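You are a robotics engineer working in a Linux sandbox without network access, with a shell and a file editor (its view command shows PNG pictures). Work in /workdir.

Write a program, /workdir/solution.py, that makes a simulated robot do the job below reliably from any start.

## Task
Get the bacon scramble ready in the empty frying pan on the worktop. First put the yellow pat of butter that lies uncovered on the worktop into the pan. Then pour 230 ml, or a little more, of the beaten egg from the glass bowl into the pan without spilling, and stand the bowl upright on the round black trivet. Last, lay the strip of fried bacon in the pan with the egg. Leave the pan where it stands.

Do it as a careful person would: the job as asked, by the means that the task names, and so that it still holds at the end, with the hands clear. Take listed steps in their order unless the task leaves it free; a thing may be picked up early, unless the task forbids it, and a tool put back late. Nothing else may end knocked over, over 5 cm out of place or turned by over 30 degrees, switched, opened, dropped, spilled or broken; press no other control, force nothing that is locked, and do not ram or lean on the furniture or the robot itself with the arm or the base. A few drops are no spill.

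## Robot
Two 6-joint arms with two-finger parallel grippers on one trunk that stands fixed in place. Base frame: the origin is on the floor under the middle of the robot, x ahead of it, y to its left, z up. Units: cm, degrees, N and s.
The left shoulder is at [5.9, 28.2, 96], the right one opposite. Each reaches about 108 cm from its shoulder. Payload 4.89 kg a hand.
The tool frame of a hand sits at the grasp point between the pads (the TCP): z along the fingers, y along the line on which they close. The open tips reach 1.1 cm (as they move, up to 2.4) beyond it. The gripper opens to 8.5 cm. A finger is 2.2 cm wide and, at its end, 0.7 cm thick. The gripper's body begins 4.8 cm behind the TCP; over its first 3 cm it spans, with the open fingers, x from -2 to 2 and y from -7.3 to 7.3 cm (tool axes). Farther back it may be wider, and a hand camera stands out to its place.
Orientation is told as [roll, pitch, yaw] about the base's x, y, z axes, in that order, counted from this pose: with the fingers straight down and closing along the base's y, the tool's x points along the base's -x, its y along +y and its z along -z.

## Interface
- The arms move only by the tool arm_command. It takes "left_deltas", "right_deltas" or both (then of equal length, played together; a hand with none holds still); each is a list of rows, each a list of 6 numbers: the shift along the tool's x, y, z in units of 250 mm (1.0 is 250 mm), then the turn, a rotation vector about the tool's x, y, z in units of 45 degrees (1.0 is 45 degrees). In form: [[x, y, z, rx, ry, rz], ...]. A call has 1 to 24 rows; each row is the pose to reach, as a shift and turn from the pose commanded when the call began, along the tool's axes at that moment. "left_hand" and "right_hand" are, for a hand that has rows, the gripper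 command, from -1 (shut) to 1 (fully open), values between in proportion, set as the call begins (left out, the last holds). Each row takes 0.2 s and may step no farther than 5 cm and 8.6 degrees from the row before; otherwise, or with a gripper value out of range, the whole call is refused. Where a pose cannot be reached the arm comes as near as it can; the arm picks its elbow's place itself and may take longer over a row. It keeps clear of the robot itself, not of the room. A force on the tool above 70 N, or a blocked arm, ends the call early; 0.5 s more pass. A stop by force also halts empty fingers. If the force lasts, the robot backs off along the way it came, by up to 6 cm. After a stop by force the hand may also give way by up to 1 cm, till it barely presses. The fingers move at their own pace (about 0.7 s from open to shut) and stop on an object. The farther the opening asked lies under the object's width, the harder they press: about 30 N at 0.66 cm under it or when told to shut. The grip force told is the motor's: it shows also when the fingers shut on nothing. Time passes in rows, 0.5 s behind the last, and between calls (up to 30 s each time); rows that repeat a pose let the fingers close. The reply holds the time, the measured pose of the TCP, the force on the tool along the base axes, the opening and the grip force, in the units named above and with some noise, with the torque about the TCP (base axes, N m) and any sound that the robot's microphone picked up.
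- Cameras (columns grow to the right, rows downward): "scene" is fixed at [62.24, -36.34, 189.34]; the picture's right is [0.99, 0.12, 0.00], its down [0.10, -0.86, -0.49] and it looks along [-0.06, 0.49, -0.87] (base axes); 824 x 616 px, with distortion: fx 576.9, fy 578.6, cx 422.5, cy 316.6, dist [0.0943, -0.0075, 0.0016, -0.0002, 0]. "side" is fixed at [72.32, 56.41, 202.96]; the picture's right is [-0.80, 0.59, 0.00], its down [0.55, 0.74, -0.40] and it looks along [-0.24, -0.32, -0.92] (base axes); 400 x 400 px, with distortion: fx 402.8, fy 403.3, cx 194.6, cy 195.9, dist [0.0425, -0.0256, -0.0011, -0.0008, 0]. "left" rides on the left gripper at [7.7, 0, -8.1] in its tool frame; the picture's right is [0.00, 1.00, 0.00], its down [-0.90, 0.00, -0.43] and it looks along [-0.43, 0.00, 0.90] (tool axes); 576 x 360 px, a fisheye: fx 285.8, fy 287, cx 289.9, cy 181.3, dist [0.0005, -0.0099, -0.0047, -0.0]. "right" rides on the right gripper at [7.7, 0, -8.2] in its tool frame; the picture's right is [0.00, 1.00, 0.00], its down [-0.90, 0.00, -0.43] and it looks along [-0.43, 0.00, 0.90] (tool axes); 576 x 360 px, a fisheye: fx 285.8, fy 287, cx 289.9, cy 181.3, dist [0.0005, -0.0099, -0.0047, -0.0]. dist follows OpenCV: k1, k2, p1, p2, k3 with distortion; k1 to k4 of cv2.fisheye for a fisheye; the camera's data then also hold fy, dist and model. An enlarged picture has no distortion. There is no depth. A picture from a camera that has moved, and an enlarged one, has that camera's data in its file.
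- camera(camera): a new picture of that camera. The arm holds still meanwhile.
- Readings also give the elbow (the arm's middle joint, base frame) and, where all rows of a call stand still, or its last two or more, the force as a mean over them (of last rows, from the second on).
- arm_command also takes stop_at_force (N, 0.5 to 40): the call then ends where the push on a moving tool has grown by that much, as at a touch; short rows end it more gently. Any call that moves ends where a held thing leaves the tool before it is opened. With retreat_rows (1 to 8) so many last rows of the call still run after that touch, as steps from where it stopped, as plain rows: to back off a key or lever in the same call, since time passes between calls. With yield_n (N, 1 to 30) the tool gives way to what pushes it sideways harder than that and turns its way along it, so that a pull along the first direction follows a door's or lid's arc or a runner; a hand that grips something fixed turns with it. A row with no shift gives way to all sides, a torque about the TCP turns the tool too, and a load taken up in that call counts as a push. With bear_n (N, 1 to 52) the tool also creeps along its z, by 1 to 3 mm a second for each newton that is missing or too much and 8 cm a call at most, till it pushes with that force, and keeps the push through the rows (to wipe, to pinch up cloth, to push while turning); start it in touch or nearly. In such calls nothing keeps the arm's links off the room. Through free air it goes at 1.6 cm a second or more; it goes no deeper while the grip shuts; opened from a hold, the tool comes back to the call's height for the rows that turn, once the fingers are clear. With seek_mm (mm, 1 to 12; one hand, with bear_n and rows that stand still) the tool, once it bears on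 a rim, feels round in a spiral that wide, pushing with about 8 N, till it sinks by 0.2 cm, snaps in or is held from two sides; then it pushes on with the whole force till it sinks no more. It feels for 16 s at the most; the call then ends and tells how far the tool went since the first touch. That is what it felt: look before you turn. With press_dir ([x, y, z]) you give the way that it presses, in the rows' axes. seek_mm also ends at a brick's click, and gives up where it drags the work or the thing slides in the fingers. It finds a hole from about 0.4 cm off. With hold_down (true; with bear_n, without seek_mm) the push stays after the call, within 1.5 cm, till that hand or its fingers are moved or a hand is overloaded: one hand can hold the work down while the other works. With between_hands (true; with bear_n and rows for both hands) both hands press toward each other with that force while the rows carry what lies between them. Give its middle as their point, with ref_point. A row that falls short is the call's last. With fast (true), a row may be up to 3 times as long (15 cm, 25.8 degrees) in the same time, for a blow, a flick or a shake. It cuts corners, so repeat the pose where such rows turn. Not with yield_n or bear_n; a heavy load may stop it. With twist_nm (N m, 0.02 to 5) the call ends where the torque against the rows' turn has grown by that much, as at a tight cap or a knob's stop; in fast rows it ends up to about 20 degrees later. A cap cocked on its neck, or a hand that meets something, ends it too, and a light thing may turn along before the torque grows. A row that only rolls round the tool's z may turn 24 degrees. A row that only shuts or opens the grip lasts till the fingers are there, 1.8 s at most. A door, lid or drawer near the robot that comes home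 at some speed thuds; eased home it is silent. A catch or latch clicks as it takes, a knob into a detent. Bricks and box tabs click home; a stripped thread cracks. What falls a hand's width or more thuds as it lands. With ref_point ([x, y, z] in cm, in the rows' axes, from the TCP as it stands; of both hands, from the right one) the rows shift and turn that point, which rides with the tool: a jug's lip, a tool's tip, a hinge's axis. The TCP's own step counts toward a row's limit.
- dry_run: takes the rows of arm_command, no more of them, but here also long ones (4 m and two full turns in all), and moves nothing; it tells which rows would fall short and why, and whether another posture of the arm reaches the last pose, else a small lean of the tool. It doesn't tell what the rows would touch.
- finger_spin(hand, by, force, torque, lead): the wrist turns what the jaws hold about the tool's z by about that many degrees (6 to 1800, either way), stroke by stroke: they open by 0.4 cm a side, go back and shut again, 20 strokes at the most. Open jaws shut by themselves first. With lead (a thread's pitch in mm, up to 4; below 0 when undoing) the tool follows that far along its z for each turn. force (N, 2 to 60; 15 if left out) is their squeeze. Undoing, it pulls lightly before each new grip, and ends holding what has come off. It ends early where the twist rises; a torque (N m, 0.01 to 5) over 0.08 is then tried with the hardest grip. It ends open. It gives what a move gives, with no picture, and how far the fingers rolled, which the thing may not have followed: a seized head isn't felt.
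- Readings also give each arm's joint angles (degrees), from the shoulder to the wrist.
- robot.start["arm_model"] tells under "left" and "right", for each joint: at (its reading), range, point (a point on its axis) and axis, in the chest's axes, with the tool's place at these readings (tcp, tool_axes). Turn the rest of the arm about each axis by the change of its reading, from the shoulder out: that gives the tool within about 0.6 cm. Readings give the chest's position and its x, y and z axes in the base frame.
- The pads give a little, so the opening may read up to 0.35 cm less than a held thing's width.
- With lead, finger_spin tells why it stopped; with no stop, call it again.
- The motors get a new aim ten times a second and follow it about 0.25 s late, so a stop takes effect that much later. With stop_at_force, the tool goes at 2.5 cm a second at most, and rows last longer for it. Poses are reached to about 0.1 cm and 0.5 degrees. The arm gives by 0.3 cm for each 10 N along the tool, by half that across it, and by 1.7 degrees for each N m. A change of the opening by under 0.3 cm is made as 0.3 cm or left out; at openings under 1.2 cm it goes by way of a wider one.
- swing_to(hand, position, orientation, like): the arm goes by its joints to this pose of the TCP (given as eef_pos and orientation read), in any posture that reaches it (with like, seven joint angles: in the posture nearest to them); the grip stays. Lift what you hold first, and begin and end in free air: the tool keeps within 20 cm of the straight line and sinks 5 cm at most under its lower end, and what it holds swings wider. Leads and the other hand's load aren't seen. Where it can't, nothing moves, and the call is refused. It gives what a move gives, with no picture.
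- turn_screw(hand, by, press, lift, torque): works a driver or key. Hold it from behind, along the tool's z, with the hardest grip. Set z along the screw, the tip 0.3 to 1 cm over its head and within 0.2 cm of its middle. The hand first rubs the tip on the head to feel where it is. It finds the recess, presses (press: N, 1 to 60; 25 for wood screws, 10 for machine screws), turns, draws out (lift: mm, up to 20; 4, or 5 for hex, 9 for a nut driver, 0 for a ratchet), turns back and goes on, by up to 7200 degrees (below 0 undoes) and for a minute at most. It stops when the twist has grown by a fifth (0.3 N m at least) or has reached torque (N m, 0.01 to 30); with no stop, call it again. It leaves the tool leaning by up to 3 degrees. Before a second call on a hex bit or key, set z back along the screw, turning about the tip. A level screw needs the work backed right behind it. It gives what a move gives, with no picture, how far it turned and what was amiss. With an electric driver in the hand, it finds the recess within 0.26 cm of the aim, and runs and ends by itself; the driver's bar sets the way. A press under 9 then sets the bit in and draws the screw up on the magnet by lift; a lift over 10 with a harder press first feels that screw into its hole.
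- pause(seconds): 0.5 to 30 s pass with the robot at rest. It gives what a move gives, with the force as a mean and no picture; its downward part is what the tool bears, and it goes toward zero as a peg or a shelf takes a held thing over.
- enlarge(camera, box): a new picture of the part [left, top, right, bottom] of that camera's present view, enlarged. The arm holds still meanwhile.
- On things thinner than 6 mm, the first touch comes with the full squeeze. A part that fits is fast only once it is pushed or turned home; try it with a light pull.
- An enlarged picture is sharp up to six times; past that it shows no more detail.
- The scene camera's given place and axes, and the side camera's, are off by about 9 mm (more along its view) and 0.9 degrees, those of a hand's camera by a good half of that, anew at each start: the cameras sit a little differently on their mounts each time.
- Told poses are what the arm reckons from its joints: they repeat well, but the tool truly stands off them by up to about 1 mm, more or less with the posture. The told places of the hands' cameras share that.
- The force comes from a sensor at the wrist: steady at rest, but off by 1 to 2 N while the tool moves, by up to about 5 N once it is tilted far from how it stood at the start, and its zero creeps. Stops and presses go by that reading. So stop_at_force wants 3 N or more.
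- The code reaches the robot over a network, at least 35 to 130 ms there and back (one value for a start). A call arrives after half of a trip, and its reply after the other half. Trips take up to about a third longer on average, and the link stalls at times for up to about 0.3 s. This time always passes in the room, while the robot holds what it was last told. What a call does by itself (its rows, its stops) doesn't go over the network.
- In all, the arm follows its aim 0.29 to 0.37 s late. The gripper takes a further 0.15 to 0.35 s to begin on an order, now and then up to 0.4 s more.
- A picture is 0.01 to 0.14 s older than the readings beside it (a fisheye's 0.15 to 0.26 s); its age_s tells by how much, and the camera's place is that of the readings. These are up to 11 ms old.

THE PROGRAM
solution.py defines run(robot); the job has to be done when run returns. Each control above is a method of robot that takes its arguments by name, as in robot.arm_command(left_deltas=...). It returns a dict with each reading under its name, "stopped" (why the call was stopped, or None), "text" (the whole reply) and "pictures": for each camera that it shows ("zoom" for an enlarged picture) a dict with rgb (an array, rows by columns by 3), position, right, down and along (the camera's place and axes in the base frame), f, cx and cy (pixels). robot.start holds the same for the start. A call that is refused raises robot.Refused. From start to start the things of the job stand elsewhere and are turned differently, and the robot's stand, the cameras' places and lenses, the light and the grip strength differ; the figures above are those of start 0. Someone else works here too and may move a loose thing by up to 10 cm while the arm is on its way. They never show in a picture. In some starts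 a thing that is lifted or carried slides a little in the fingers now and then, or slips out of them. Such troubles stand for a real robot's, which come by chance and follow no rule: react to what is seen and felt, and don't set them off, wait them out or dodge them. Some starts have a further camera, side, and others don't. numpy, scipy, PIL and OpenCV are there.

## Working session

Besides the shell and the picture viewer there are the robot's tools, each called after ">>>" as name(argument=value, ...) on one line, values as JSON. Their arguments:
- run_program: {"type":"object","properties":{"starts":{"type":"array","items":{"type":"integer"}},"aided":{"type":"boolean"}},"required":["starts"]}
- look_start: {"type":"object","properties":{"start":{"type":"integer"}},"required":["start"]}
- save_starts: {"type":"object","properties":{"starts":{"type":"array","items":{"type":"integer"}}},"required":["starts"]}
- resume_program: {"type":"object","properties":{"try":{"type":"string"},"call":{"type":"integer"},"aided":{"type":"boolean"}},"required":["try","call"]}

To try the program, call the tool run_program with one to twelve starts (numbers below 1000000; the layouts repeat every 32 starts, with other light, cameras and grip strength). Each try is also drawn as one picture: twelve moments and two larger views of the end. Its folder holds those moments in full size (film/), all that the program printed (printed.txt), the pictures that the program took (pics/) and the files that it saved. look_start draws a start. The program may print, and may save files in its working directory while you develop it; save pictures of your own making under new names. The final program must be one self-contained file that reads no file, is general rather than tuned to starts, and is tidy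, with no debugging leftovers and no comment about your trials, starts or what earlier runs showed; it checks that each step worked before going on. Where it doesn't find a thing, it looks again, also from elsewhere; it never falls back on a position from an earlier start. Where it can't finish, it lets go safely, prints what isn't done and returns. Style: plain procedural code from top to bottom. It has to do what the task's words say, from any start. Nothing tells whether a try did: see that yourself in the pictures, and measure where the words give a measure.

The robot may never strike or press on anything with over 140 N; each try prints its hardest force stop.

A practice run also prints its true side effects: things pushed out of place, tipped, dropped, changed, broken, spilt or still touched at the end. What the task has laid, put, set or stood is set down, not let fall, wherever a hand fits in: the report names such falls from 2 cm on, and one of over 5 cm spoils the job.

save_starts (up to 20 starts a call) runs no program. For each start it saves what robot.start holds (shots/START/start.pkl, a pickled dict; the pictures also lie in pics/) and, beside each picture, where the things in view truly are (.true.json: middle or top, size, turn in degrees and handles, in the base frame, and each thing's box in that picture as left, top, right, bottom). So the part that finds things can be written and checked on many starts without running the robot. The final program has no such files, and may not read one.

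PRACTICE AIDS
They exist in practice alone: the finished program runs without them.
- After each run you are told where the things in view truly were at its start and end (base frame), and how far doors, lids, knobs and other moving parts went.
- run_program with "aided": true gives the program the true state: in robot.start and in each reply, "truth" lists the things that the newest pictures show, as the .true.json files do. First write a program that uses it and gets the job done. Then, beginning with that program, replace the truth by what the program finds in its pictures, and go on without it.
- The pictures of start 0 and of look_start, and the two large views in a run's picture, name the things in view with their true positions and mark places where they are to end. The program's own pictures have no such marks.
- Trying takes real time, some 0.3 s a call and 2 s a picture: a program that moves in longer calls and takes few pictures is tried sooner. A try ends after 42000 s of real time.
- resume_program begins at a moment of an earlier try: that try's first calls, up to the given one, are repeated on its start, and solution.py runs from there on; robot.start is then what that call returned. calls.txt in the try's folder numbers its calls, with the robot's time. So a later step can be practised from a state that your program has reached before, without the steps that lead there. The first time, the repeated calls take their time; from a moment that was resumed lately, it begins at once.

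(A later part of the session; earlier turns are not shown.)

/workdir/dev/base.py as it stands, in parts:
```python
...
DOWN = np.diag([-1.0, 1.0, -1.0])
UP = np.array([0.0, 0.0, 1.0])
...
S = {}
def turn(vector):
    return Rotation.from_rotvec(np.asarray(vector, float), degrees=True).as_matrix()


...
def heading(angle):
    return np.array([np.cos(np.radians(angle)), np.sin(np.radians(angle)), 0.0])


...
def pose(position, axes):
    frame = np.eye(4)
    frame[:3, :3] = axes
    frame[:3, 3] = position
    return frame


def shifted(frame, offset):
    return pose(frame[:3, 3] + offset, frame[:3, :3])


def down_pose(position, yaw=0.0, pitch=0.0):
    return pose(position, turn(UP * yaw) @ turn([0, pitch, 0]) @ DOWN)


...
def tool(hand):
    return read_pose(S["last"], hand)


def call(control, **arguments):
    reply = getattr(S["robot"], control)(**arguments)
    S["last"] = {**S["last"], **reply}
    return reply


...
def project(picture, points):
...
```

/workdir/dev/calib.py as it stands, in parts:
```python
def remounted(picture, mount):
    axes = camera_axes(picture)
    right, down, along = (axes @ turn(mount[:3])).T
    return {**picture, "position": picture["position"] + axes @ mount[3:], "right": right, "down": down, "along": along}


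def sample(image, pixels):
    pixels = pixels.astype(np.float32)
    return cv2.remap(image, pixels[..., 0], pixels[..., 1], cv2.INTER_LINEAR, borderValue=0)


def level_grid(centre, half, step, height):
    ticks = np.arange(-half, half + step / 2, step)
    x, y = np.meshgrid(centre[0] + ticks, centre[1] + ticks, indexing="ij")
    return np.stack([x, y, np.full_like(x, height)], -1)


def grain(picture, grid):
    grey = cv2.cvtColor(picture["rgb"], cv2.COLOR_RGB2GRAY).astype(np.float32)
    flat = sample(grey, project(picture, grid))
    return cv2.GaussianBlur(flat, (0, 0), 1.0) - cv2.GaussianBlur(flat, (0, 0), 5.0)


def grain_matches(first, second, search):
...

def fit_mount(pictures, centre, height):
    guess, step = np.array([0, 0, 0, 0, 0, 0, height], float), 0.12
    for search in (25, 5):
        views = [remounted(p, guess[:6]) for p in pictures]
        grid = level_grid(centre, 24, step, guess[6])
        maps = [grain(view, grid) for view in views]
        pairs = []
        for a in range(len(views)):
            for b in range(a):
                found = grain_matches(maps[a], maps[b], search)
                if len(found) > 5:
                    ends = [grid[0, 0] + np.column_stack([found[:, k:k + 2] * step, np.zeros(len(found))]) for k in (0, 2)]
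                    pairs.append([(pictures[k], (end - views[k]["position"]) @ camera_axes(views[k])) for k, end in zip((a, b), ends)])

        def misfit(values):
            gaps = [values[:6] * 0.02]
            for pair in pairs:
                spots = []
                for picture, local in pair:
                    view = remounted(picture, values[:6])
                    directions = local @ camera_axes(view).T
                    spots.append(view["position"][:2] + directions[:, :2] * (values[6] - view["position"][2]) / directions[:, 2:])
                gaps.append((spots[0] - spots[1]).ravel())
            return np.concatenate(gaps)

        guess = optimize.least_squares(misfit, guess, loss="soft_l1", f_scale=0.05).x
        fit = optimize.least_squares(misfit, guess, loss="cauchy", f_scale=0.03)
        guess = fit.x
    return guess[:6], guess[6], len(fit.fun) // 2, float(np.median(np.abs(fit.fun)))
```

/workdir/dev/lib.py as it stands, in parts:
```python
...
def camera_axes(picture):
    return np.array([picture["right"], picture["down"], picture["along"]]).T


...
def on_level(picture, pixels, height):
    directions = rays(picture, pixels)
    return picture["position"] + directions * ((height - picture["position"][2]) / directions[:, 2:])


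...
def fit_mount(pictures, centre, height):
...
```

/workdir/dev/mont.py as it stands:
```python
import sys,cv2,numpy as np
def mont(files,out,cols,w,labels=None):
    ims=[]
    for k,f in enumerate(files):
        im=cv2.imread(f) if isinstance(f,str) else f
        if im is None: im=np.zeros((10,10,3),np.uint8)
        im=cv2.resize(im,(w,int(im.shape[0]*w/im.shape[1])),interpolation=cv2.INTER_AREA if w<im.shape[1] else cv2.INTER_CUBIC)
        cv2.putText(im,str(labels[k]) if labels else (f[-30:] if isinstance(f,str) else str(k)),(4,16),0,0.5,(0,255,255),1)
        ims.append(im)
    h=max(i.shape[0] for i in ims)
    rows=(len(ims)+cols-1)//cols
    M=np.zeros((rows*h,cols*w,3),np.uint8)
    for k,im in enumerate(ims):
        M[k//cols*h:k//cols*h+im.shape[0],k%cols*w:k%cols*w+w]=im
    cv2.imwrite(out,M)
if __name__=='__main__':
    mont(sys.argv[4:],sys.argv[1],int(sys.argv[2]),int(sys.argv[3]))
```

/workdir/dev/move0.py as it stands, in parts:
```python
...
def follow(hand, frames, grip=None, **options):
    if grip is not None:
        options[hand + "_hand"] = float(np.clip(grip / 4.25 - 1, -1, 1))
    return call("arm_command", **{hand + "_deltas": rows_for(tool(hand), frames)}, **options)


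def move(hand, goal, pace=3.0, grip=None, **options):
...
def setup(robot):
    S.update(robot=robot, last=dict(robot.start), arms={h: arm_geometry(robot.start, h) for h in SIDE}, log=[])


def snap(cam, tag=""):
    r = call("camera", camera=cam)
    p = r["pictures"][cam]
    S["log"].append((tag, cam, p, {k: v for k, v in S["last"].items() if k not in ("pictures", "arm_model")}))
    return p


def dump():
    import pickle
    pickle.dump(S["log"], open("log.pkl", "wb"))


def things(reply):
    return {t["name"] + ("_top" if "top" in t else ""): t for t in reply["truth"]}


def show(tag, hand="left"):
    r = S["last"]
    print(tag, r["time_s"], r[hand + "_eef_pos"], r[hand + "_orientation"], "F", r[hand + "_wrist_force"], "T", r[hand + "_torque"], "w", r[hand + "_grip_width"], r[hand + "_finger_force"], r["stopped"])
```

```bash
cd /workdir; cat >> dev/move0.py <<'E'


def still(hand="left", rows=3, grip=None):
    return follow(hand, [tool(hand)] * rows, grip)


def weigh(tag, seconds=2):
    r = call("pause", seconds=seconds)
    print(tag, r["time_s"], r["left_eef_pos"], r["left_orientation"], "meanF", r.get("left_mean force"), "T", r["left_torque"], "w", r["left_grip_width"], r["left_finger_force"], "R", r.get("right_mean force"))
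    S["log"].append((tag, "force", None, {k: v for k, v in S["last"].items() if k not in ("pictures", "arm_model")}))


def zoom(cam, point, half, tag=""):
    p = S["robot"].start["pictures"][cam]
    u, v = project(p, point)
    d = half * p["f"] / np.linalg.norm(p["position"] - point)
    h, w = p["rgb"].shape[:2]
    r = call("enlarge", camera=cam, box=[max(0, int(u - d)), max(0, int(v - d * 0.75)), min(w, int(u + d)), min(h, int(v + d * 0.75))])
    S["log"].append((tag, "zoom", r["pictures"]["zoom"], {k: v for k, v in S["last"].items() if k not in ("pictures", "arm_model")}))


def cam_over(x, y, z, yaw, pitch):
    f = down_pose([0, 0, 0], yaw, pitch)
    c = f[:3, :3] @ np.array([7.7, 0, -8.1])
    return shifted(f, np.array([x, y, z]) - c)


def calib_views():
    for (x, y, z, yaw, pitch) in [(50, 5, 118, 0, 0), (56, 2, 116, 80, 10), (56, 16, 116, -80, -10), (60, 5, 122, -20, 20)]:
        move("left", cam_over(x, y, z, yaw, pitch))
        call("pause", seconds=0.5)
        snap("left", "calib")


def bowl_at(foot, u, tilt=0.0):
    return pose(foot, turn(UP * u) @ turn([0, tilt, 0]))


def grip_in_bowl(flare=6.0, height=7.2):
    return pose([-7.3, 0, height], turn([0, -flare, 0]) @ turn(UP * 90) @ DOWN)


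OUTER = np.array([[0, 0], [4.8, 0], [5.8, 0.6], [6.5, 1.5], [7.0, 3.0], [7.3, 5], [7.7, 7.3], [7.5, 7.5]])


def pour_frame(lip_xy, u, tilt, lowest):
    f = bowl_at([0, 0, 0], u, tilt)
    pts = np.column_stack([OUTER[:, 0], 0 * OUTER[:, 0], OUTER[:, 1]]) @ f[:3, :3].T
    return shifted(f, [lip_xy[0] - pts[-1, 0], lip_xy[1] - pts[-1, 1], lowest - pts[:, 2].min()])
E
cat > dev/e2.py <<'E'


def run(robot):
    setup(robot)
    T = things(robot.start)
    move("right", down_pose([30, -55, 125]))
    weigh("start")
    calib_views()
    bowl = np.array(T["glass mixing bowl"]["centre"])
    pan = np.array(T["pan_top"]["top"])
    triv = np.array(T["trivet_top"]["top"])
    b = np.array(T["pat of butter"]["centre"])
    move("left", down_pose([b[0], b[1], 101], 96), grip=5.2)
    snap("left", "butter")
    move("left", down_pose([b[0], b[1], 93.7], 96), stop_at_force=6); show("down")
    for w in [4.3, 3.9, 3.6, 3.3, 3.0]:
        still(grip=w, rows=5); show(f"grip {w}")
    snap("left", "butter")
    move("left", down_pose([b[0], b[1], 106], 96)); show("up")
    snap("left", "butter")
    move("left", down_pose([pan[0] + 4.5, pan[1], 106], 96)); show("over")
    snap("left", "butter")
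    move("left", down_pose([pan[0] + 4.5, pan[1], 95], 96)); show("over")
    move("left", down_pose([pan[0] + 4.5, pan[1], 93.9], 96), stop_at_force=4); show("over")
    still(grip=5.2, rows=5)
    move("left", down_pose([pan[0] + 4.5, pan[1], 110], 96)); show("over")
    snap("left", "butter")
    for (dx, dy, z, yaw) in [(-6, 0, 115, 0), (0, 6, 115, -60), (0, -6, 115, 50), (-3, 0, 113, 30)]:
        move("left", cam_over(bowl[0] + dx - 2, bowl[1] + dy, z, yaw, 0), grip=8.5)
        call("pause", seconds=0.5)
        snap("left", "bowl")
    G = grip_in_bowl()
    B = bowl_at([bowl[0], bowl[1], 91], -60)
    move("left", shifted(B @ G, UP * 6), grip=4.0)
    snap("left", "pre")
    move("left", B @ G, stop_at_force=8)
    weigh("empty")
    still(grip=0, rows=8); weigh("closed")
    snap("left", "closed")
    B1 = shifted(B, UP * 7)
    move("left", B1 @ G, pace=0.8)
    weigh("lifted"); weigh("lifted")
    snap("left", "lifted"); zoom("scene", B1[:3, 3] + UP * 4, 16, "lifted")
    u = -140
    lip = pan[:2] + heading(u)[:2] * 2
    move("left", pour_frame(lip, u, 0, 98) @ G, pace=2)
    weigh("at pan")
    now = 0
    for tilt in [20, 30, 35, 40, 45, 50, 55, 60]:
        follow("left", [pour_frame(lip, u, a, 98 - min(a, 30) / 30 * 0.5) @ G for a in np.linspace(now, tilt, 1 + max(5, int((tilt - now) / 2)))[1:]])
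        now = tilt
        snap("left", f"tilt{tilt}a")
        zoom("scene", pan + UP * 6, 22, f"tilt{tilt}a")
        weigh(f"tilt{tilt}", 1); weigh(f"tilt{tilt}", 2); weigh(f"tilt{tilt}", 2)
    snap("left", f"tilt{tilt}b")
    follow("left", [pour_frame(lip, u, a, 98) @ G for a in np.linspace(now, 0, 25)[1:]])
    weigh("back"); weigh("back")
    snap("left", "back")
    Bt = bowl_at([triv[0], triv[1], 92.8], -65)
    move("left", shifted(Bt, UP * 6) @ G, pace=2)
    snap("left", "triv")
    move("left", shifted(Bt, UP * 1.5) @ G, pace=1)
    weigh("above")
    move("left", shifted(Bt, UP * -0.5) @ G, pace=0.2, stop_at_force=5); weigh("down")
    still(grip=4, rows=6); weigh("open")
    move("left", shifted(tool("left"), UP * 8))
    snap("left", "triv")
    for (x, y, z, yaw, pitch) in [(pan[0] - 8, pan[1], 118, 0, 0), (pan[0], pan[1] + 6, 118, -70, 0), (pan[0], pan[1] - 6, 118, 70, 0)]:
        move("left", cam_over(x, y, z, yaw, pitch), grip=8.5)
        call("pause", seconds=0.5)
        snap("left", "pan")
    move("left", down_pose([35, 40, 125]))
    zoom("scene", pan + UP * 2, 18, "end")
    dump()
E
cat dev/base.py dev/move0.py dev/e2.py > solution.py
```

```text
(no output)
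```

>>> run_program(starts=[0], aided=true)

```text
start 0: the program ran to its end; ended at 229 s after 135 calls; force stops 0; side effects: none; picture: runs/004_start0/film.png
truly, at the start (base frame, cm): pat of butter middle [58.0, 0.0, 91.7]; pan top [63.3, 37.9, 91.4], turned 121.0 degrees; glass mixing bowl middle [78.0, 10.0, 94.8], turned -90.0 degrees; frying pan middle [58.4, 46.1, 95.2], turned 121.0 degrees; trivet top [52.3, -18.6, 92.8], turned 87.0 degrees; strip of fried bacon middle [51.6, 8.8, 91.3], turned -47.0 degrees; trivet middle [52.3, -18.6, 91.9], turned 87.0 degrees
truly, at the end (base frame, cm): pat of butter middle [58.1, 0.0, 91.8]; pan top [63.3, 37.9, 91.4], turned 121.0 degrees; glass mixing bowl middle [52.5, -18.8, 96.6], turned -92.0 degrees; frying pan middle [58.4, 46.1, 95.2], turned 121.0 degrees; trivet top [52.3, -18.6, 92.8], turned 87.0 degrees; strip of fried bacon middle [51.6, 8.8, 91.3], turned -47.0 degrees
truly, parts that move: toaster browning dial turns from 0 (shut) to 250 (open) degrees: 100 at the start, 100 to 100 on the way, 100 at the end; top drawer slides from 0 (shut) to 630 (open) mm: 0 at the start, 0 to 0 on the way, 0 at the end; toaster lever slides from 0 (shut) to 76 (open) mm: -0 at the start, -0 to -0 on the way, -0 at the end; egg carton lid turns from 0 (shut) to 150 (open) degrees: -0 at the start, -0 to -0 on the way, -0 at the end; second drawer slides from 0 (shut) to 630 (open) mm: 0 at the start, 0 to 0 on the way, 0 at the end; toaster cancel button slides from 0 (shut) to 2 (open) mm: -0 at the start, -0 to -0 on the way, -0 at the end
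36 26.3 R [-0.01, -0.23, -0.15]
tilt40 139.8 [70.55, 44.02, 110.92] [34.2, -0.3, -50.1] meanF [0.22, -0.68, -6.37] T [0.25, -0.13, 0.04] w 0.36 26.0 R [0.0, -0.24, -0.13]
tilt45 143.2 [69.96, 43.48, 111.48] [38.6, 0.2, -50.1] meanF [0.43, -0.24, -4.79] T [0.06, 0.06, 0.05] w 0.36 26.9 R [0.03, -0.25, -0.11]
tilt45 145.8 [69.96, 43.48, 111.49] [38.6, 0.2, -50.1] meanF [0.4, -0.2, -4.68] T [0.06, 0.05, 0.04] w 0.36 26.6 R [0.07, -0.26, -0.11]
tilt45 148.3 [69.96, 43.48, 111.49] [38.6, 0.2, -50.1] meanF [0.41, -0.2, -4.61] T [0.04, 0.09, 0.05] w 0.36 26.3 R [0.09, -0.3, -0.11]
tilt50 151.6 [69.24, 42.85, 111.76] [44.2, -0.3, -49.9] meanF [0.38, -0.35, -4.46] T [0.02, 0.12, 0.04] w 0.36 26.3 R [-0.11, -0.35, -0.19]
tilt50 154.2 [69.24, 42.85, 111.76] [44.1, -0.3, -49.9] meanF [0.36, -0.33, -4.32] T [0.04, 0.07, 0.02] w 0.36 26.4 R [-0.1, -0.33, -0.16]
tilt50 156.7 [69.24, 42.85, 111.76] [44.1, -0.3, -49.9] meanF [0.34, -0.34, -4.28] T [0.0, 0.07, 0.0] w 0.36 26.0 R [-0.04, -0.31, -0.19]
tilt55 160.1 [68.45, 42.22, 112.08] [48.9, 0.3, -50.0] meanF [-0.01, -0.91, -4.09] T [0.05, 0.08, 0.04] w 0.36 26.7 R [-0.06, -0.33, -0.25]
tilt55 162.7 [68.45, 42.22, 112.08] [48.9, 0.3, -50.0] meanF [-0.02, -0.89, -4.0] T [0.05, 0.09, 0.06] w 0.36 26.0 R [-0.03, -0.29, -0.24]
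tilt55 165.2 [68.45, 42.22, 112.08] [48.9, 0.3, -50.0] meanF [-0.04, -0.9, -3.94] T [0.04, 0.11, 0.07] w 0.36 26.4 R [0.02, -0.24, -0.22]
tilt60 168.5 [67.64, 41.58, 112.3] [53.9, -0.2, -49.7] meanF [0.94, -0.09, -3.58] T [-0.12, 0.29, 0.06] w 0.36 26.2 R [0.0, -0.18, -0.31]
tilt60 171.1 [67.64, 41.58, 112.3] [53.9, -0.2, -49.7] meanF [0.97, -0.11, -3.48] T [-0.09, 0.25, 0.06] w 0.36 26.7 R [0.0, -0.17, -0.3]
tilt60 173.6 [67.64, 41.58, 112.3] [53.9, -0.2, -49.7] meanF [0.94, -0.1, -3.45] T [-0.09, 0.28, 0.08] w 0.36 26.6 R [0.05, -0.21, -0.28]
back 181.7 [73.1, 46.18, 105.22] [-5.6, 0.2, -50.1] meanF [-0.43, 0.02, -6.11] T [0.26, -0.35, 0.0] w 0.36 26.7 R [0.07, -0.06, -0.06]
back 184.4 [73.1, 46.18, 105.22] [-5.6, 0.2, -50.1] meanF [-0.45, 0.02, -6.12] T [0.29, -0.38, 0.01] w 0.36 26.8 R [0.03, -0.05, -0.07]
above 196.7 [49.13, -12.0, 101.49] [-5.9, -0.2, 25.1] meanF [0.07, 0.18, -5.5] T [0.36, 0.18, 0.0] w 0.36 27.1 R [-0.17, 0.02, 0.06]
down 201.1 [49.21, -11.92, 100.78] [-6.1, 0.1, 25.1] meanF [-0.58, -0.71, -5.61] T [0.46, 0.12, 0.03] w 0.36 26.9 R [-0.26, 0.04, 0.11]
open 205.9 [49.23, -12.03, 100.8] [-6.1, 0.1, 25.1] meanF [0.33, -0.15, -0.67] T [0.06, 0.06, 0.0] w 4.0 0.0 R [-0.39, -0.19, 0.02]
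```

```bash
cd /workdir; head -36 runs/004_start0/printed.txt | cut -c1-150; cat > dev/lm.py <<'E'
import pickle,sys,cv2,re
sys.path.insert(0,'/workdir/dev')
from mont import mont
L=pickle.load(open(sys.argv[1]+'/log.pkl','rb'))
sel=[(k,l) for k,l in enumerate(L) if l[2] is not None and re.search(sys.argv[2],l[0]+':'+l[1])]
mont([l[2]['rgb'][...,::-1].copy() for k,l in sel],'/workdir/dev/m0.jpg',int(sys.argv[3]),int(sys.argv[4]),[f'{k} {l[0]}' for k,l in sel])
E
python3 dev/lm.py runs/004_start0 'zoom|butter' 4 420
```

```text
start 6.4 [48.33, 28.38, 122.72] [-0.1, 0.1, 0.0] meanF [0.01, 0.0, -0.77] T [0.04, -0.02, 0.0] w 8.53 0.0 R [-0.29, 0.39, 0.04]
down 37.3 [57.98, -0.02, 93.71] [0.2, 0.1, 95.9] F [-0.1, -0.2, 0.1] T [0.03, -0.01, 0.02] w 5.25 0.0 None
grip 4.3 39.3 [57.97, -0.03, 93.71] [-0.3, 0.1, 95.9] F [0.2, -0.1, 0.4] T [0.02, 0.02, 0.0] w 4.32 0.0 None
grip 3.9 41.1 [57.97, -0.03, 93.71] [-0.3, 0.1, 95.9] F [0.2, 0.0, 0.5] T [0.01, 0.01, 0.0] w 3.93 0.1 None
grip 3.6 42.9 [57.98, -0.03, 93.71] [-0.3, 0.1, 95.9] F [-0.1, -0.3, 0.6] T [0.05, -0.02, -0.01] w 3.64 0.0 None
grip 3.3 44.5 [57.97, -0.03, 93.71] [-0.3, 0.1, 95.9] F [-0.3, -0.1, 0.6] T [0.01, -0.02, 0.0] w 3.33 0.1 None
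grip 3.0 46.3 [57.99, -0.05, 93.7] [-0.3, 0.2, 95.9] F [0.1, -0.8, 0.8] T [0.13, 0.02, 0.02] w 3.07 0.1 stopped in row 5 (left hand): the held thing l
up 48.0 [57.99, -0.05, 106.05] [-0.1, -0.2, 95.9] F [0.5, -0.9, -0.3] T [0.13, 0.06, -0.01] w 3.07 0.0 None
over 51.5 [67.69, 37.97, 105.86] [0.0, 0.2, 95.9] F [-1.2, -0.3, -0.4] T [0.04, -0.18, 0.01] w 3.07 0.1 None
over 53.0 [67.78, 37.94, 94.98] [0.0, 0.2, 95.9] F [0.0, 0.4, 1.1] T [-0.05, 0.0, 0.01] w 3.07 0.1 None
over 54.1 [67.8, 37.87, 93.92] [0.0, -0.3, 96.4] F [-0.5, 0.4, -0.2] T [-0.05, -0.08, 0.02] w 3.07 0.0 None
over 58.0 [67.78, 37.89, 110.0] [0.1, 0.1, 96.0] F [-0.1, -0.3, -0.2] T [0.06, -0.02, 0.0] w 5.28 0.0 None
empty 83.7 [74.34, 16.28, 98.18] [-6.1, -0.1, 30.0] meanF [-0.3, -0.05, 0.17] T [0.0, -0.06, 0.0] w 4.0 0.1 R [-0.11, -0.19, 0.14]
closed 89.1 [74.32, 16.29, 98.17] [-5.4, 0.4, 29.9] meanF [-1.27, 0.1, -0.08] T [0.35, 0.02, -0.01] w 0.44 27.7 R [-0.11, -0.16, 0.14]
lifted 94.2 [74.3, 16.4, 105.17] [-6.4, 0.0, 30.0] meanF [-0.18, -0.29, -8.79] T [0.49, 0.28, 0.0] w 0.44 27.9 R [-0.17, -0.13, 0.14]
lifted 96.7 [74.3, 16.4, 105.17] [-6.4, 0.0, 30.0] meanF [-0.18, -0.3, -8.79] T [0.53, 0.25, 0.0] w 0.44 28.0 R [-0.17, -0.11, 0.12]
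at pan 104.8 [73.1, 46.14, 105.24] [-5.7, -0.1, -49.6] meanF [-0.81, -0.5, -8.45] T [0.45, -0.53, 0.01] w 0.47 28.0 R [-0.61, -0.04, -0.03]
tilt20 109.1 [72.53, 45.63, 108.64] [13.9, 0.1, -50.1] meanF [-0.12, -0.4, -7.68] T [0.35, -0.38, -0.01] w 0.44 27.4 R [-0.48, -0.1, 0.33]
tilt20 111.7 [72.53, 45.63, 108.64] [13.9, 0.1, -50.1] meanF [-0.31, -0.48, -7.77] T [0.38, -0.34, 0.0] w 0.44 27.6 R [-0.47, -0.16, 0.3]
tilt20 114.2 [72.53, 45.63, 108.64] [13.9, 0.1, -50.1] meanF [-0.32, -0.44, -7.77] T [0.38, -0.41, -0.01] w 0.44 27.8 R [-0.45, -0.18, 0.29]
tilt30 117.7 [71.66, 44.9, 109.74] [23.8, -0.1, -50.1] meanF [0.23, -0.19, -6.11] T [0.23, -0.19, 0.01] w 0.36 26.4 R [-0.39, -0.16, 0.05]
tilt30 120.2 [71.66, 44.9, 109.74] [23.8, -0.1, -50.1] meanF [0.26, -0.2, -6.16] T [0.22, -0.19, 0.0] w 0.36 26.7 R [-0.4, -0.17, 0.04]
tilt30 122.8 [71.66, 44.9, 109.74] [23.8, -0.1, -50.1] meanF [0.25, -0.16, -6.16] T [0.24, -0.19, 0.02] w 0.36 26.3 R [-0.4, -0.2, 0.04]
tilt35 126.1 [71.2, 44.53, 110.44] [29.1, 0.1, -50.1] meanF [1.1, 0.17, -6.63] T [0.14, -0.05, 0.01] w 0.36 26.6 R [-0.13, -0.16, 0.03]
tilt35 128.6 [71.2, 44.53, 110.44] [29.1, 0.1, -50.1] meanF [1.1, 0.17, -6.62] T [0.15, -0.04, 0.02] w 0.36 26.2 R [-0.11, -0.15, 0.05]
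tilt35 131.2 [71.2, 44.53, 110.44] [29.1, 0.1, -50.1] meanF [1.08, 0.16, -6.63] T [0.21, -0.04, 0.04] w 0.36 27.1 R [-0.09, -0.14, 0.01]
tilt40 134.7 [70.55, 44.02, 110.92] [34.2, -0.3, -50.1] meanF [0.24, -0.68, -6.57] T [0.25, -0.09, 0.05] w 0.36 26.9 R [-0.06, -0.23, -0.15]
tilt40 137.2 [70.54, 44.02, 110.92] [34.2, -0.3, -50.1] meanF [0.23, -0.68, -6.43] T [0.25, -0.11, 0.05] w 0.36 26.3 R [-0.01, -0.23, -0.15]
tilt40 139.8 [70.55, 44.02, 110.92] [34.2, -0.3, -50.1] meanF [0.22, -0.68, -6.37] T [0.25, -0.13, 0.04] w 0.36 26.0 R [0.0, -0.24, -0.13]
tilt45 143.2 [69.96, 43.48, 111.48] [38.6, 0.2, -50.1] meanF [0.43, -0.24, -4.79] T [0.06, 0.06, 0.05] w 0.36 26.9 R [0.03, -0.25, -0.11]
tilt45 145.8 [69.96, 43.48, 111.49] [38.6, 0.2, -50.1] meanF [0.4, -0.2, -4.68] T [0.06, 0.05, 0.04] w 0.36 26.6 R [0.07, -0.26, -0.11]
tilt45 148.3 [69.96, 43.48, 111.49] [38.6, 0.2, -50.1] meanF [0.41, -0.2, -4.61] T [0.04, 0.09, 0.05] w 0.36 26.3 R [0.09, -0.3, -0.11]
tilt50 151.6 [69.24, 42.85, 111.76] [44.2, -0.3, -49.9] meanF [0.38, -0.35, -4.46] T [0.02, 0.12, 0.04] w 0.36 26.3 R [-0.11, -0.35, -0.19]
tilt50 154.2 [69.24, 42.85, 111.76] [44.1, -0.3, -49.9] meanF [0.36, -0.33, -4.32] T [0.04, 0.07, 0.02] w 0.36 26.4 R [-0.1, -0.33, -0.16]
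tilt50 156.7 [69.24, 42.85, 111.76] [44.1, -0.3, -49.9] meanF [0.34, -0.34, -4.28] T [0.0, 0.07, 0.0] w 0.36 26.0 R [-0.04, -0.31, -0.19]
tilt55 160.1 [68.45, 42.22, 112.08] [48.9, 0.3, -50.0] meanF [-0.01, -0.91, -4.09] T [0.05, 0.08, 0.04] w 0.36 26.7 R [-0.06, -0.33, -0.25]
```

View /workdir/dev/m0.jpg

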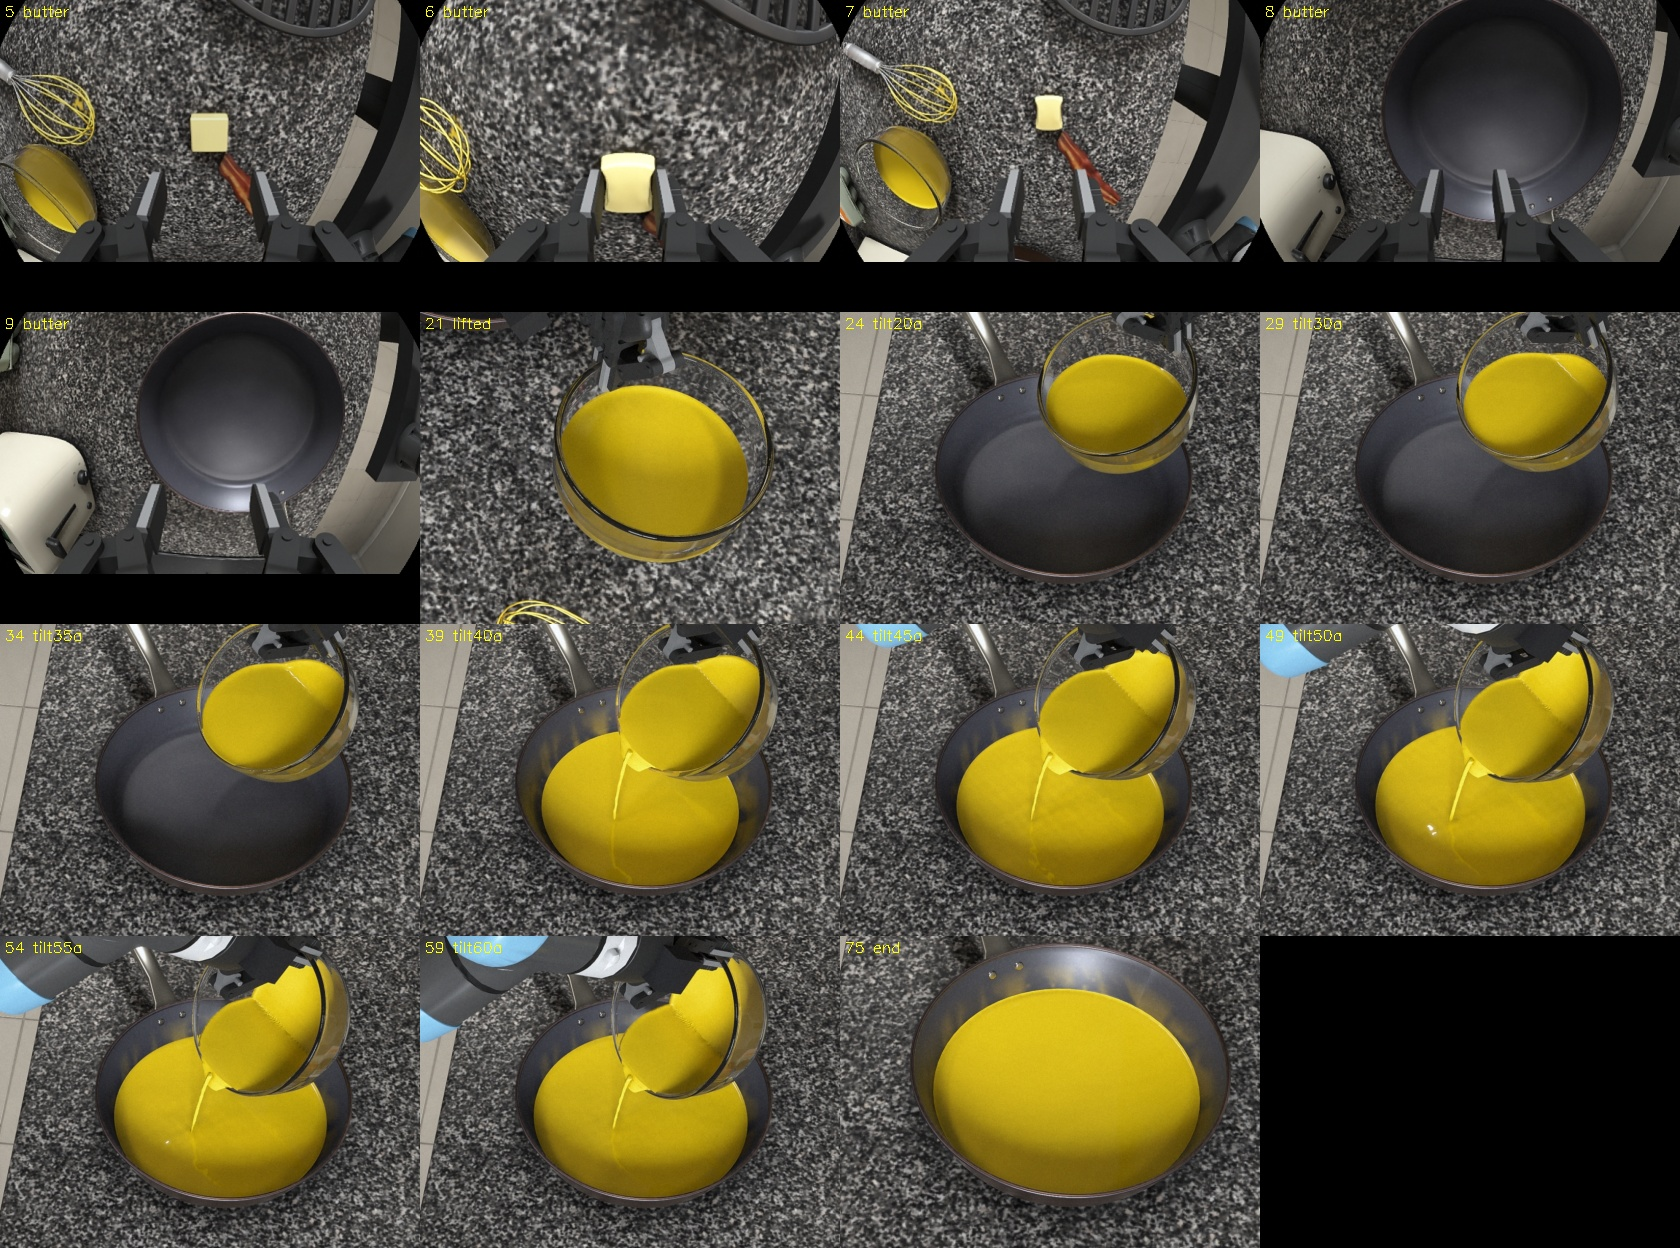

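```bash
cd /workdir; grep "grip 3.0" runs/004_start0/printed.txt; cat > dev/t2.py <<'E'
import pickle,sys,time
sys.path.insert(0,'/workdir/dev')
from lib import *
L=pickle.load(open('/workdir/runs/004_start0/log.pkl','rb'))
np.set_printoptions(precision=3,suppress=True)
g=lambda t:[l[2] for l in L if l[1]=='left' and l[0]==t]
t=time.time()
print(fit_mount(g('calib'),[58,8],91.0),time.time()-t)
print(fit_mount(g('bowl'),[70,8],91.0),time.time()-t)
print(fit_mount(g('calib')+g('bowl'),[65,8],91.0),time.time()-t)
print(fit_mount(g('pan'),[62,30],91.0),time.time()-t)
E
python3 dev/t2.py; python3 dev/lm.py runs/004_start0 '(bowl|pre|closed|lifted|tilt30|tilt60|back|triv|pan):left|tilt[36]0[ab]:left' 4 480
```

```text
grip 3.0 46.3 [57.99, -0.05, 93.7] [-0.3, 0.2, 95.9] F [0.1, -0.8, 0.8] T [0.13, 0.02, 0.02] w 3.07 0.1 stopped in row 5 (left hand): the held thing left the tool; the commanded pose is now the measured one
(array([-0.01 ,  0.292,  0.296,  0.22 , -0.553, -0.24 ]), np.float64(90.83626581662581), 624, 0.017119488210693756) 0.6115164756774902
(array([-0.032,  0.317,  0.284,  0.18 ,  1.048, -3.349]), np.float64(94.77200695350774), 194, 0.010678096150982697) 1.0754039287567139
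(array([-0.11 ,  0.24 ,  0.249,  0.229, -0.654,  0.037]), np.float64(90.83366508696923), 1361, 0.01907132317628424) 2.9856183528900146
(array([-0.023,  0.39 , -0.002,  0.168, -0.487, -0.071]), np.float64(91.24281344208553), 160, 0.017551888783525982) 3.271596670150757
```

View /workdir/dev/m0.jpg

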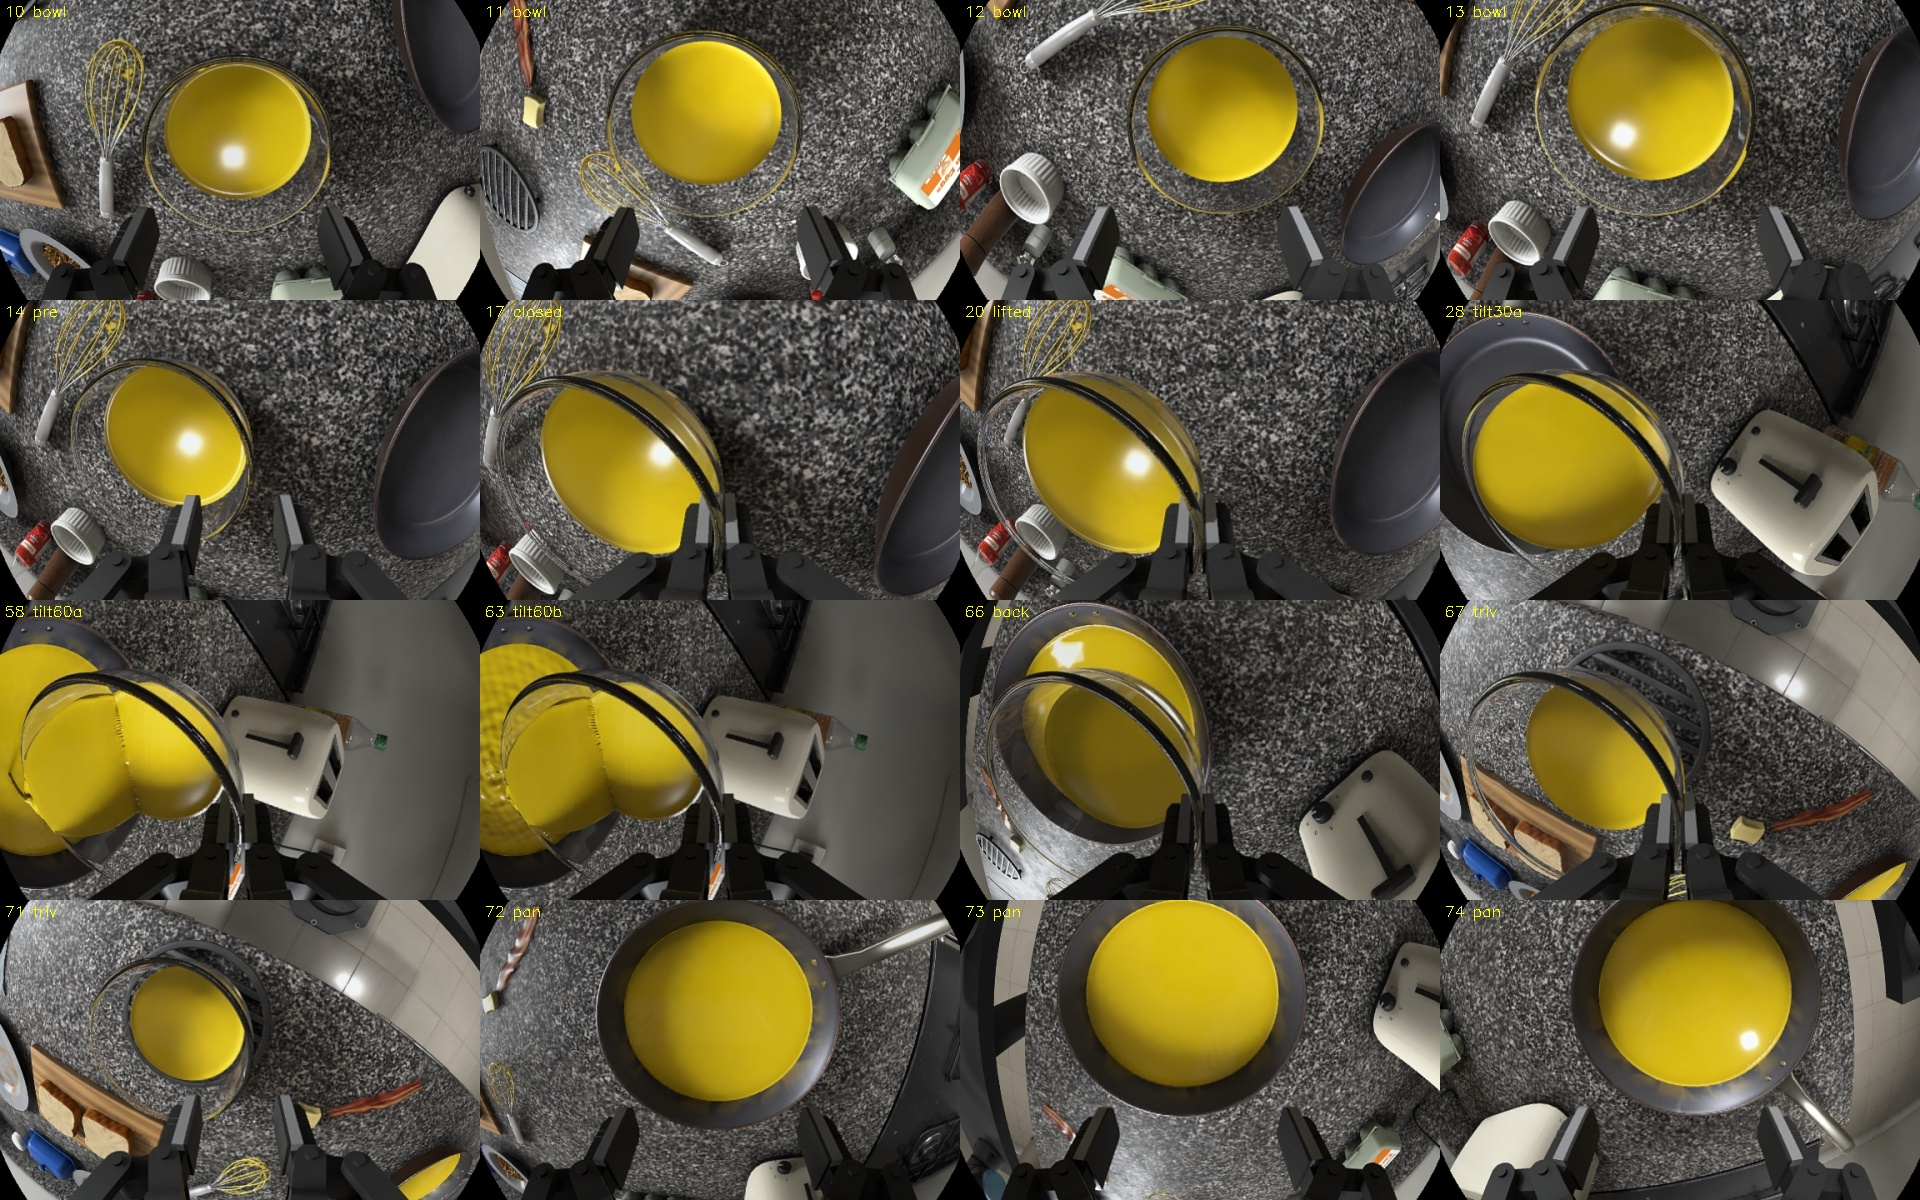

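```bash
cd /workdir; python3 - <<'E'
s=open('dev/calib.py').read()
s=s[:s.index('def fit_mount')]
s+='''def grain_pairs(pictures, views, centre, height, search):
    step = 0.12
    grid = level_grid(centre, 24, step, height)
    maps = [grain(view, grid) for view in views]
    pairs = []
    for a in range(len(views)):
        for b in range(a):
            found = grain_matches(maps[a], maps[b], search)
            ends = [grid[0, 0] + np.column_stack([found[:, k:k + 2] * step, np.zeros(len(found))]) for k in (0, 2)]
            pairs.append([(k, (end - views[k]["position"]) @ camera_axes(views[k])) for k, end in zip((a, b), ends)])
    return pairs


def pair_gaps(pairs, views, height):
    gaps = []
    for pair in pairs:
        spots = []
        for k, local in pair:
            directions = local @ camera_axes(views[k]).T
            spots.append(views[k]["position"][:2] + directions[:, :2] * (height - views[k]["position"][2]) / directions[:, 2:])
        gaps.append((spots[0] - spots[1]).ravel())
    return np.concatenate(gaps)


def robust_fit(misfit, guess, scale):
    guess = optimize.least_squares(misfit, guess, loss="soft_l1", f_scale=2 * scale).x
    return optimize.least_squares(misfit, guess, loss="cauchy", f_scale=scale)


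def fit_mount(pictures, centre, height):
    guess = np.array([0, 0, 0, 0, 0, 0, height], float)
    for search in (25, 5):
        pairs = grain_pairs(pictures, [remounted(p, guess[:6]) for p in pictures], centre, guess[6], search)
        fit = robust_fit(lambda v: np.append(v[:6] * 0.05, pair_gaps(pairs, [remounted(p, v[:6]) for p in pictures], v[6])), guess, 0.03)
        guess = fit.x
    return guess[:6], guess[6], len(fit.fun) // 2, float(np.median(np.abs(fit.fun)))


def aligned(pictures, centre, height):
    views = pictures
    for search in (8, 3):
        pairs = grain_pairs(pictures, views, centre, height, search)

        def moved(values):
            return [remounted(p, v) for p, v in zip(pictures, values.reshape(-1, 6))]

        def misfit(values):
            views = moved(values)
            heights = sum(v["position"][2] - p["position"][2] for v, p in zip(views, pictures))
            return np.concatenate([values * 0.1, [heights * 10], pair_gaps(pairs, views, height)])

        fit = robust_fit(misfit, np.zeros(6 * len(pictures)), 0.02)
        views = moved(fit.x)
    S["align"] = (len(fit.fun) // 2, float(np.median(np.abs(fit.fun))), fit.x.reshape(-1, 6))
    return views


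def yellowness(picture):
    rgb = picture["rgb"].astype(np.float32)
    return (rgb[..., 0] + rgb[..., 1]) / 2 - rgb[..., 2]


def ring(centre, radii, angles):
    outward = np.stack([np.cos(angles), np.sin(angles), 0 * angles], -1)
    return np.asarray(centre) + outward[:, None] * np.atleast_1d(radii)[None, :, None]


def egg_edge(picture, centre, radius, span):
    angles = np.radians(np.arange(0, 360, 2))
    radii = radius + np.linspace(-span - 0.4, span + 0.4, int(100 * span) + 41)
    pixels = project(picture, ring(centre, radii, angles))
    found = []
    for line, values in zip(pixels, sample(yellowness(picture), pixels)):
        inner = np.median(values[:20])
        first = np.argmax(values < 0.3 * inner)
        if inner < 50 or not 20 <= first <= len(values) - 12:
            continue
        if line[first, 0] < 2 or line[first, 1] < 2 or line[first, 1] > picture["rgb"].shape[0] - 3:
            continue
        middle = (np.median(values[first - 14:first - 7]) + np.median(values[first + 5:first + 12])) / 2
        k = first + 4 - np.argmax(values[first + 4::-1] > middle)
        if values[k] > values[k + 1]:
            found.append(line[k] + (line[k + 1] - line[k]) * (values[k] - middle) / (values[k] - values[k + 1]))
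    return np.array(found).reshape(-1, 2)


def egg_disc(views, centre, radius):
    guess = np.append(centre, radius)
    for span in (1.6, 0.5, 0.3):
        edges = [(view, egg_edge(view, guess[:3], guess[3], span)) for view in views]

        def misfit(values):
            return np.concatenate([np.linalg.norm(on_level(v, e, values[2]) - values[:3], axis=1) - values[3] for v, e in edges if len(e)])

        fit = robust_fit(misfit, guess, 0.02)
        guess = fit.x
    return guess, len(fit.fun), float(np.median(np.abs(fit.fun)))
'''
open('dev/calib.py','w').write(s)
E
cat dev/base.py dev/calib.py > dev/lib.py; cat > dev/t2.py <<'E'
import pickle,sys,time
sys.path.insert(0,'/workdir/dev')
from lib import *
L=pickle.load(open('/workdir/runs/004_start0/log.pkl','rb'))
np.set_printoptions(precision=3,suppress=True)
g=lambda t:[l[2] for l in L if l[1]=='left' and l[0]==t]
m,H,n,e=fit_mount(g('calib'),[58,8],91.0);print(m,H,n,e)
for tag,c,r in [('bowl',[78,10,94],6.8),('pan',[63.3,37.9,92.2],10)]:
    P=[remounted(p,m) for p in g(tag)]
    print(egg_disc(P,c,r))
    for sel in ([0,1,2,3],[0,1],[1,2],[0,2],[0,1,2]):
        if max(sel)>=len(P):continue
        V=aligned([P[k] for k in sel],c,H)
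        d=egg_disc(V,c,r);print(sel,d,'h',d[0][2]-H,S['align'][:2])
    print(S['align'][2])
E
python3 dev/t2.py
```

```text
[-0.01   0.292  0.296  0.22  -0.553 -0.24 ] 90.8362668174659 624 0.017141729847088172
(array([77.934, 10.059, 94.24 ,  7.081]), 701, 0.018889677516542136)
[0, 1, 2, 3] (array([78.056, 10.127, 94.177,  7.113]), 701, 0.0103298256890767) h 3.3407197396569615 (343, 0.004847216662529519)
[0, 1] (array([78.076, 10.085, 94.161,  7.114]), 359, 0.009092798981830796) h 3.324307349290166 (45, 0.005405608043830057)
[1, 2] (array([78.054, 10.122, 94.183,  7.1  ]), 360, 0.00781270512778054) h 3.347043329928411 (59, 0.002091072710683761)
[0, 2] (array([78.069, 10.145, 94.2  ,  7.11 ]), 359, 0.008585271643831938) h 3.3640876534004462 (55, 0.0048236998535173825)
[0, 1, 2] (array([78.074, 10.136, 94.181,  7.108]), 539, 0.00890985805341149) h 3.3445098701483857 (151, 0.004005370960058485)
[[-0.285  0.166  0.025 -0.023 -0.033  0.019]
 [ 0.053  0.304  0.096  0.011  0.006 -0.049]
 [-0.322 -0.156 -0.065 -0.013  0.008  0.021]]
(array([63.262, 37.915, 92.076, 11.321]), 462, 0.027583032014970144)
[0, 1] (array([64.442, 37.399, 91.042, 11.904]), 318, 0.02784512525034355) h 0.20550731310056847 (46, 0.02561228540172067)
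[1, 2] (array([63.311, 37.988, 92.03 , 11.34 ]), 302, 0.020290904137995724) h 1.193503689979039 (52, 0.002970493704779642)
[0, 2] (array([64.72 , 38.599, 91.078, 11.928]), 302, 0.03920815106778175) h 0.24127106530394826 (41, 0.053704216240973324)
[0, 1, 2] (array([63.395, 38.031, 92.031, 11.35 ]), 460, 0.021525604217158545) h 1.1951845201425044 (116, 0.0049388523059690215)
[[-0.262  0.211  0.06  -0.001 -0.045  0.045]
 [ 0.189  0.315  0.083 -0.02   0.041 -0.057]
 [-0.288 -0.179 -0.094 -0.027  0.024  0.021]]
```

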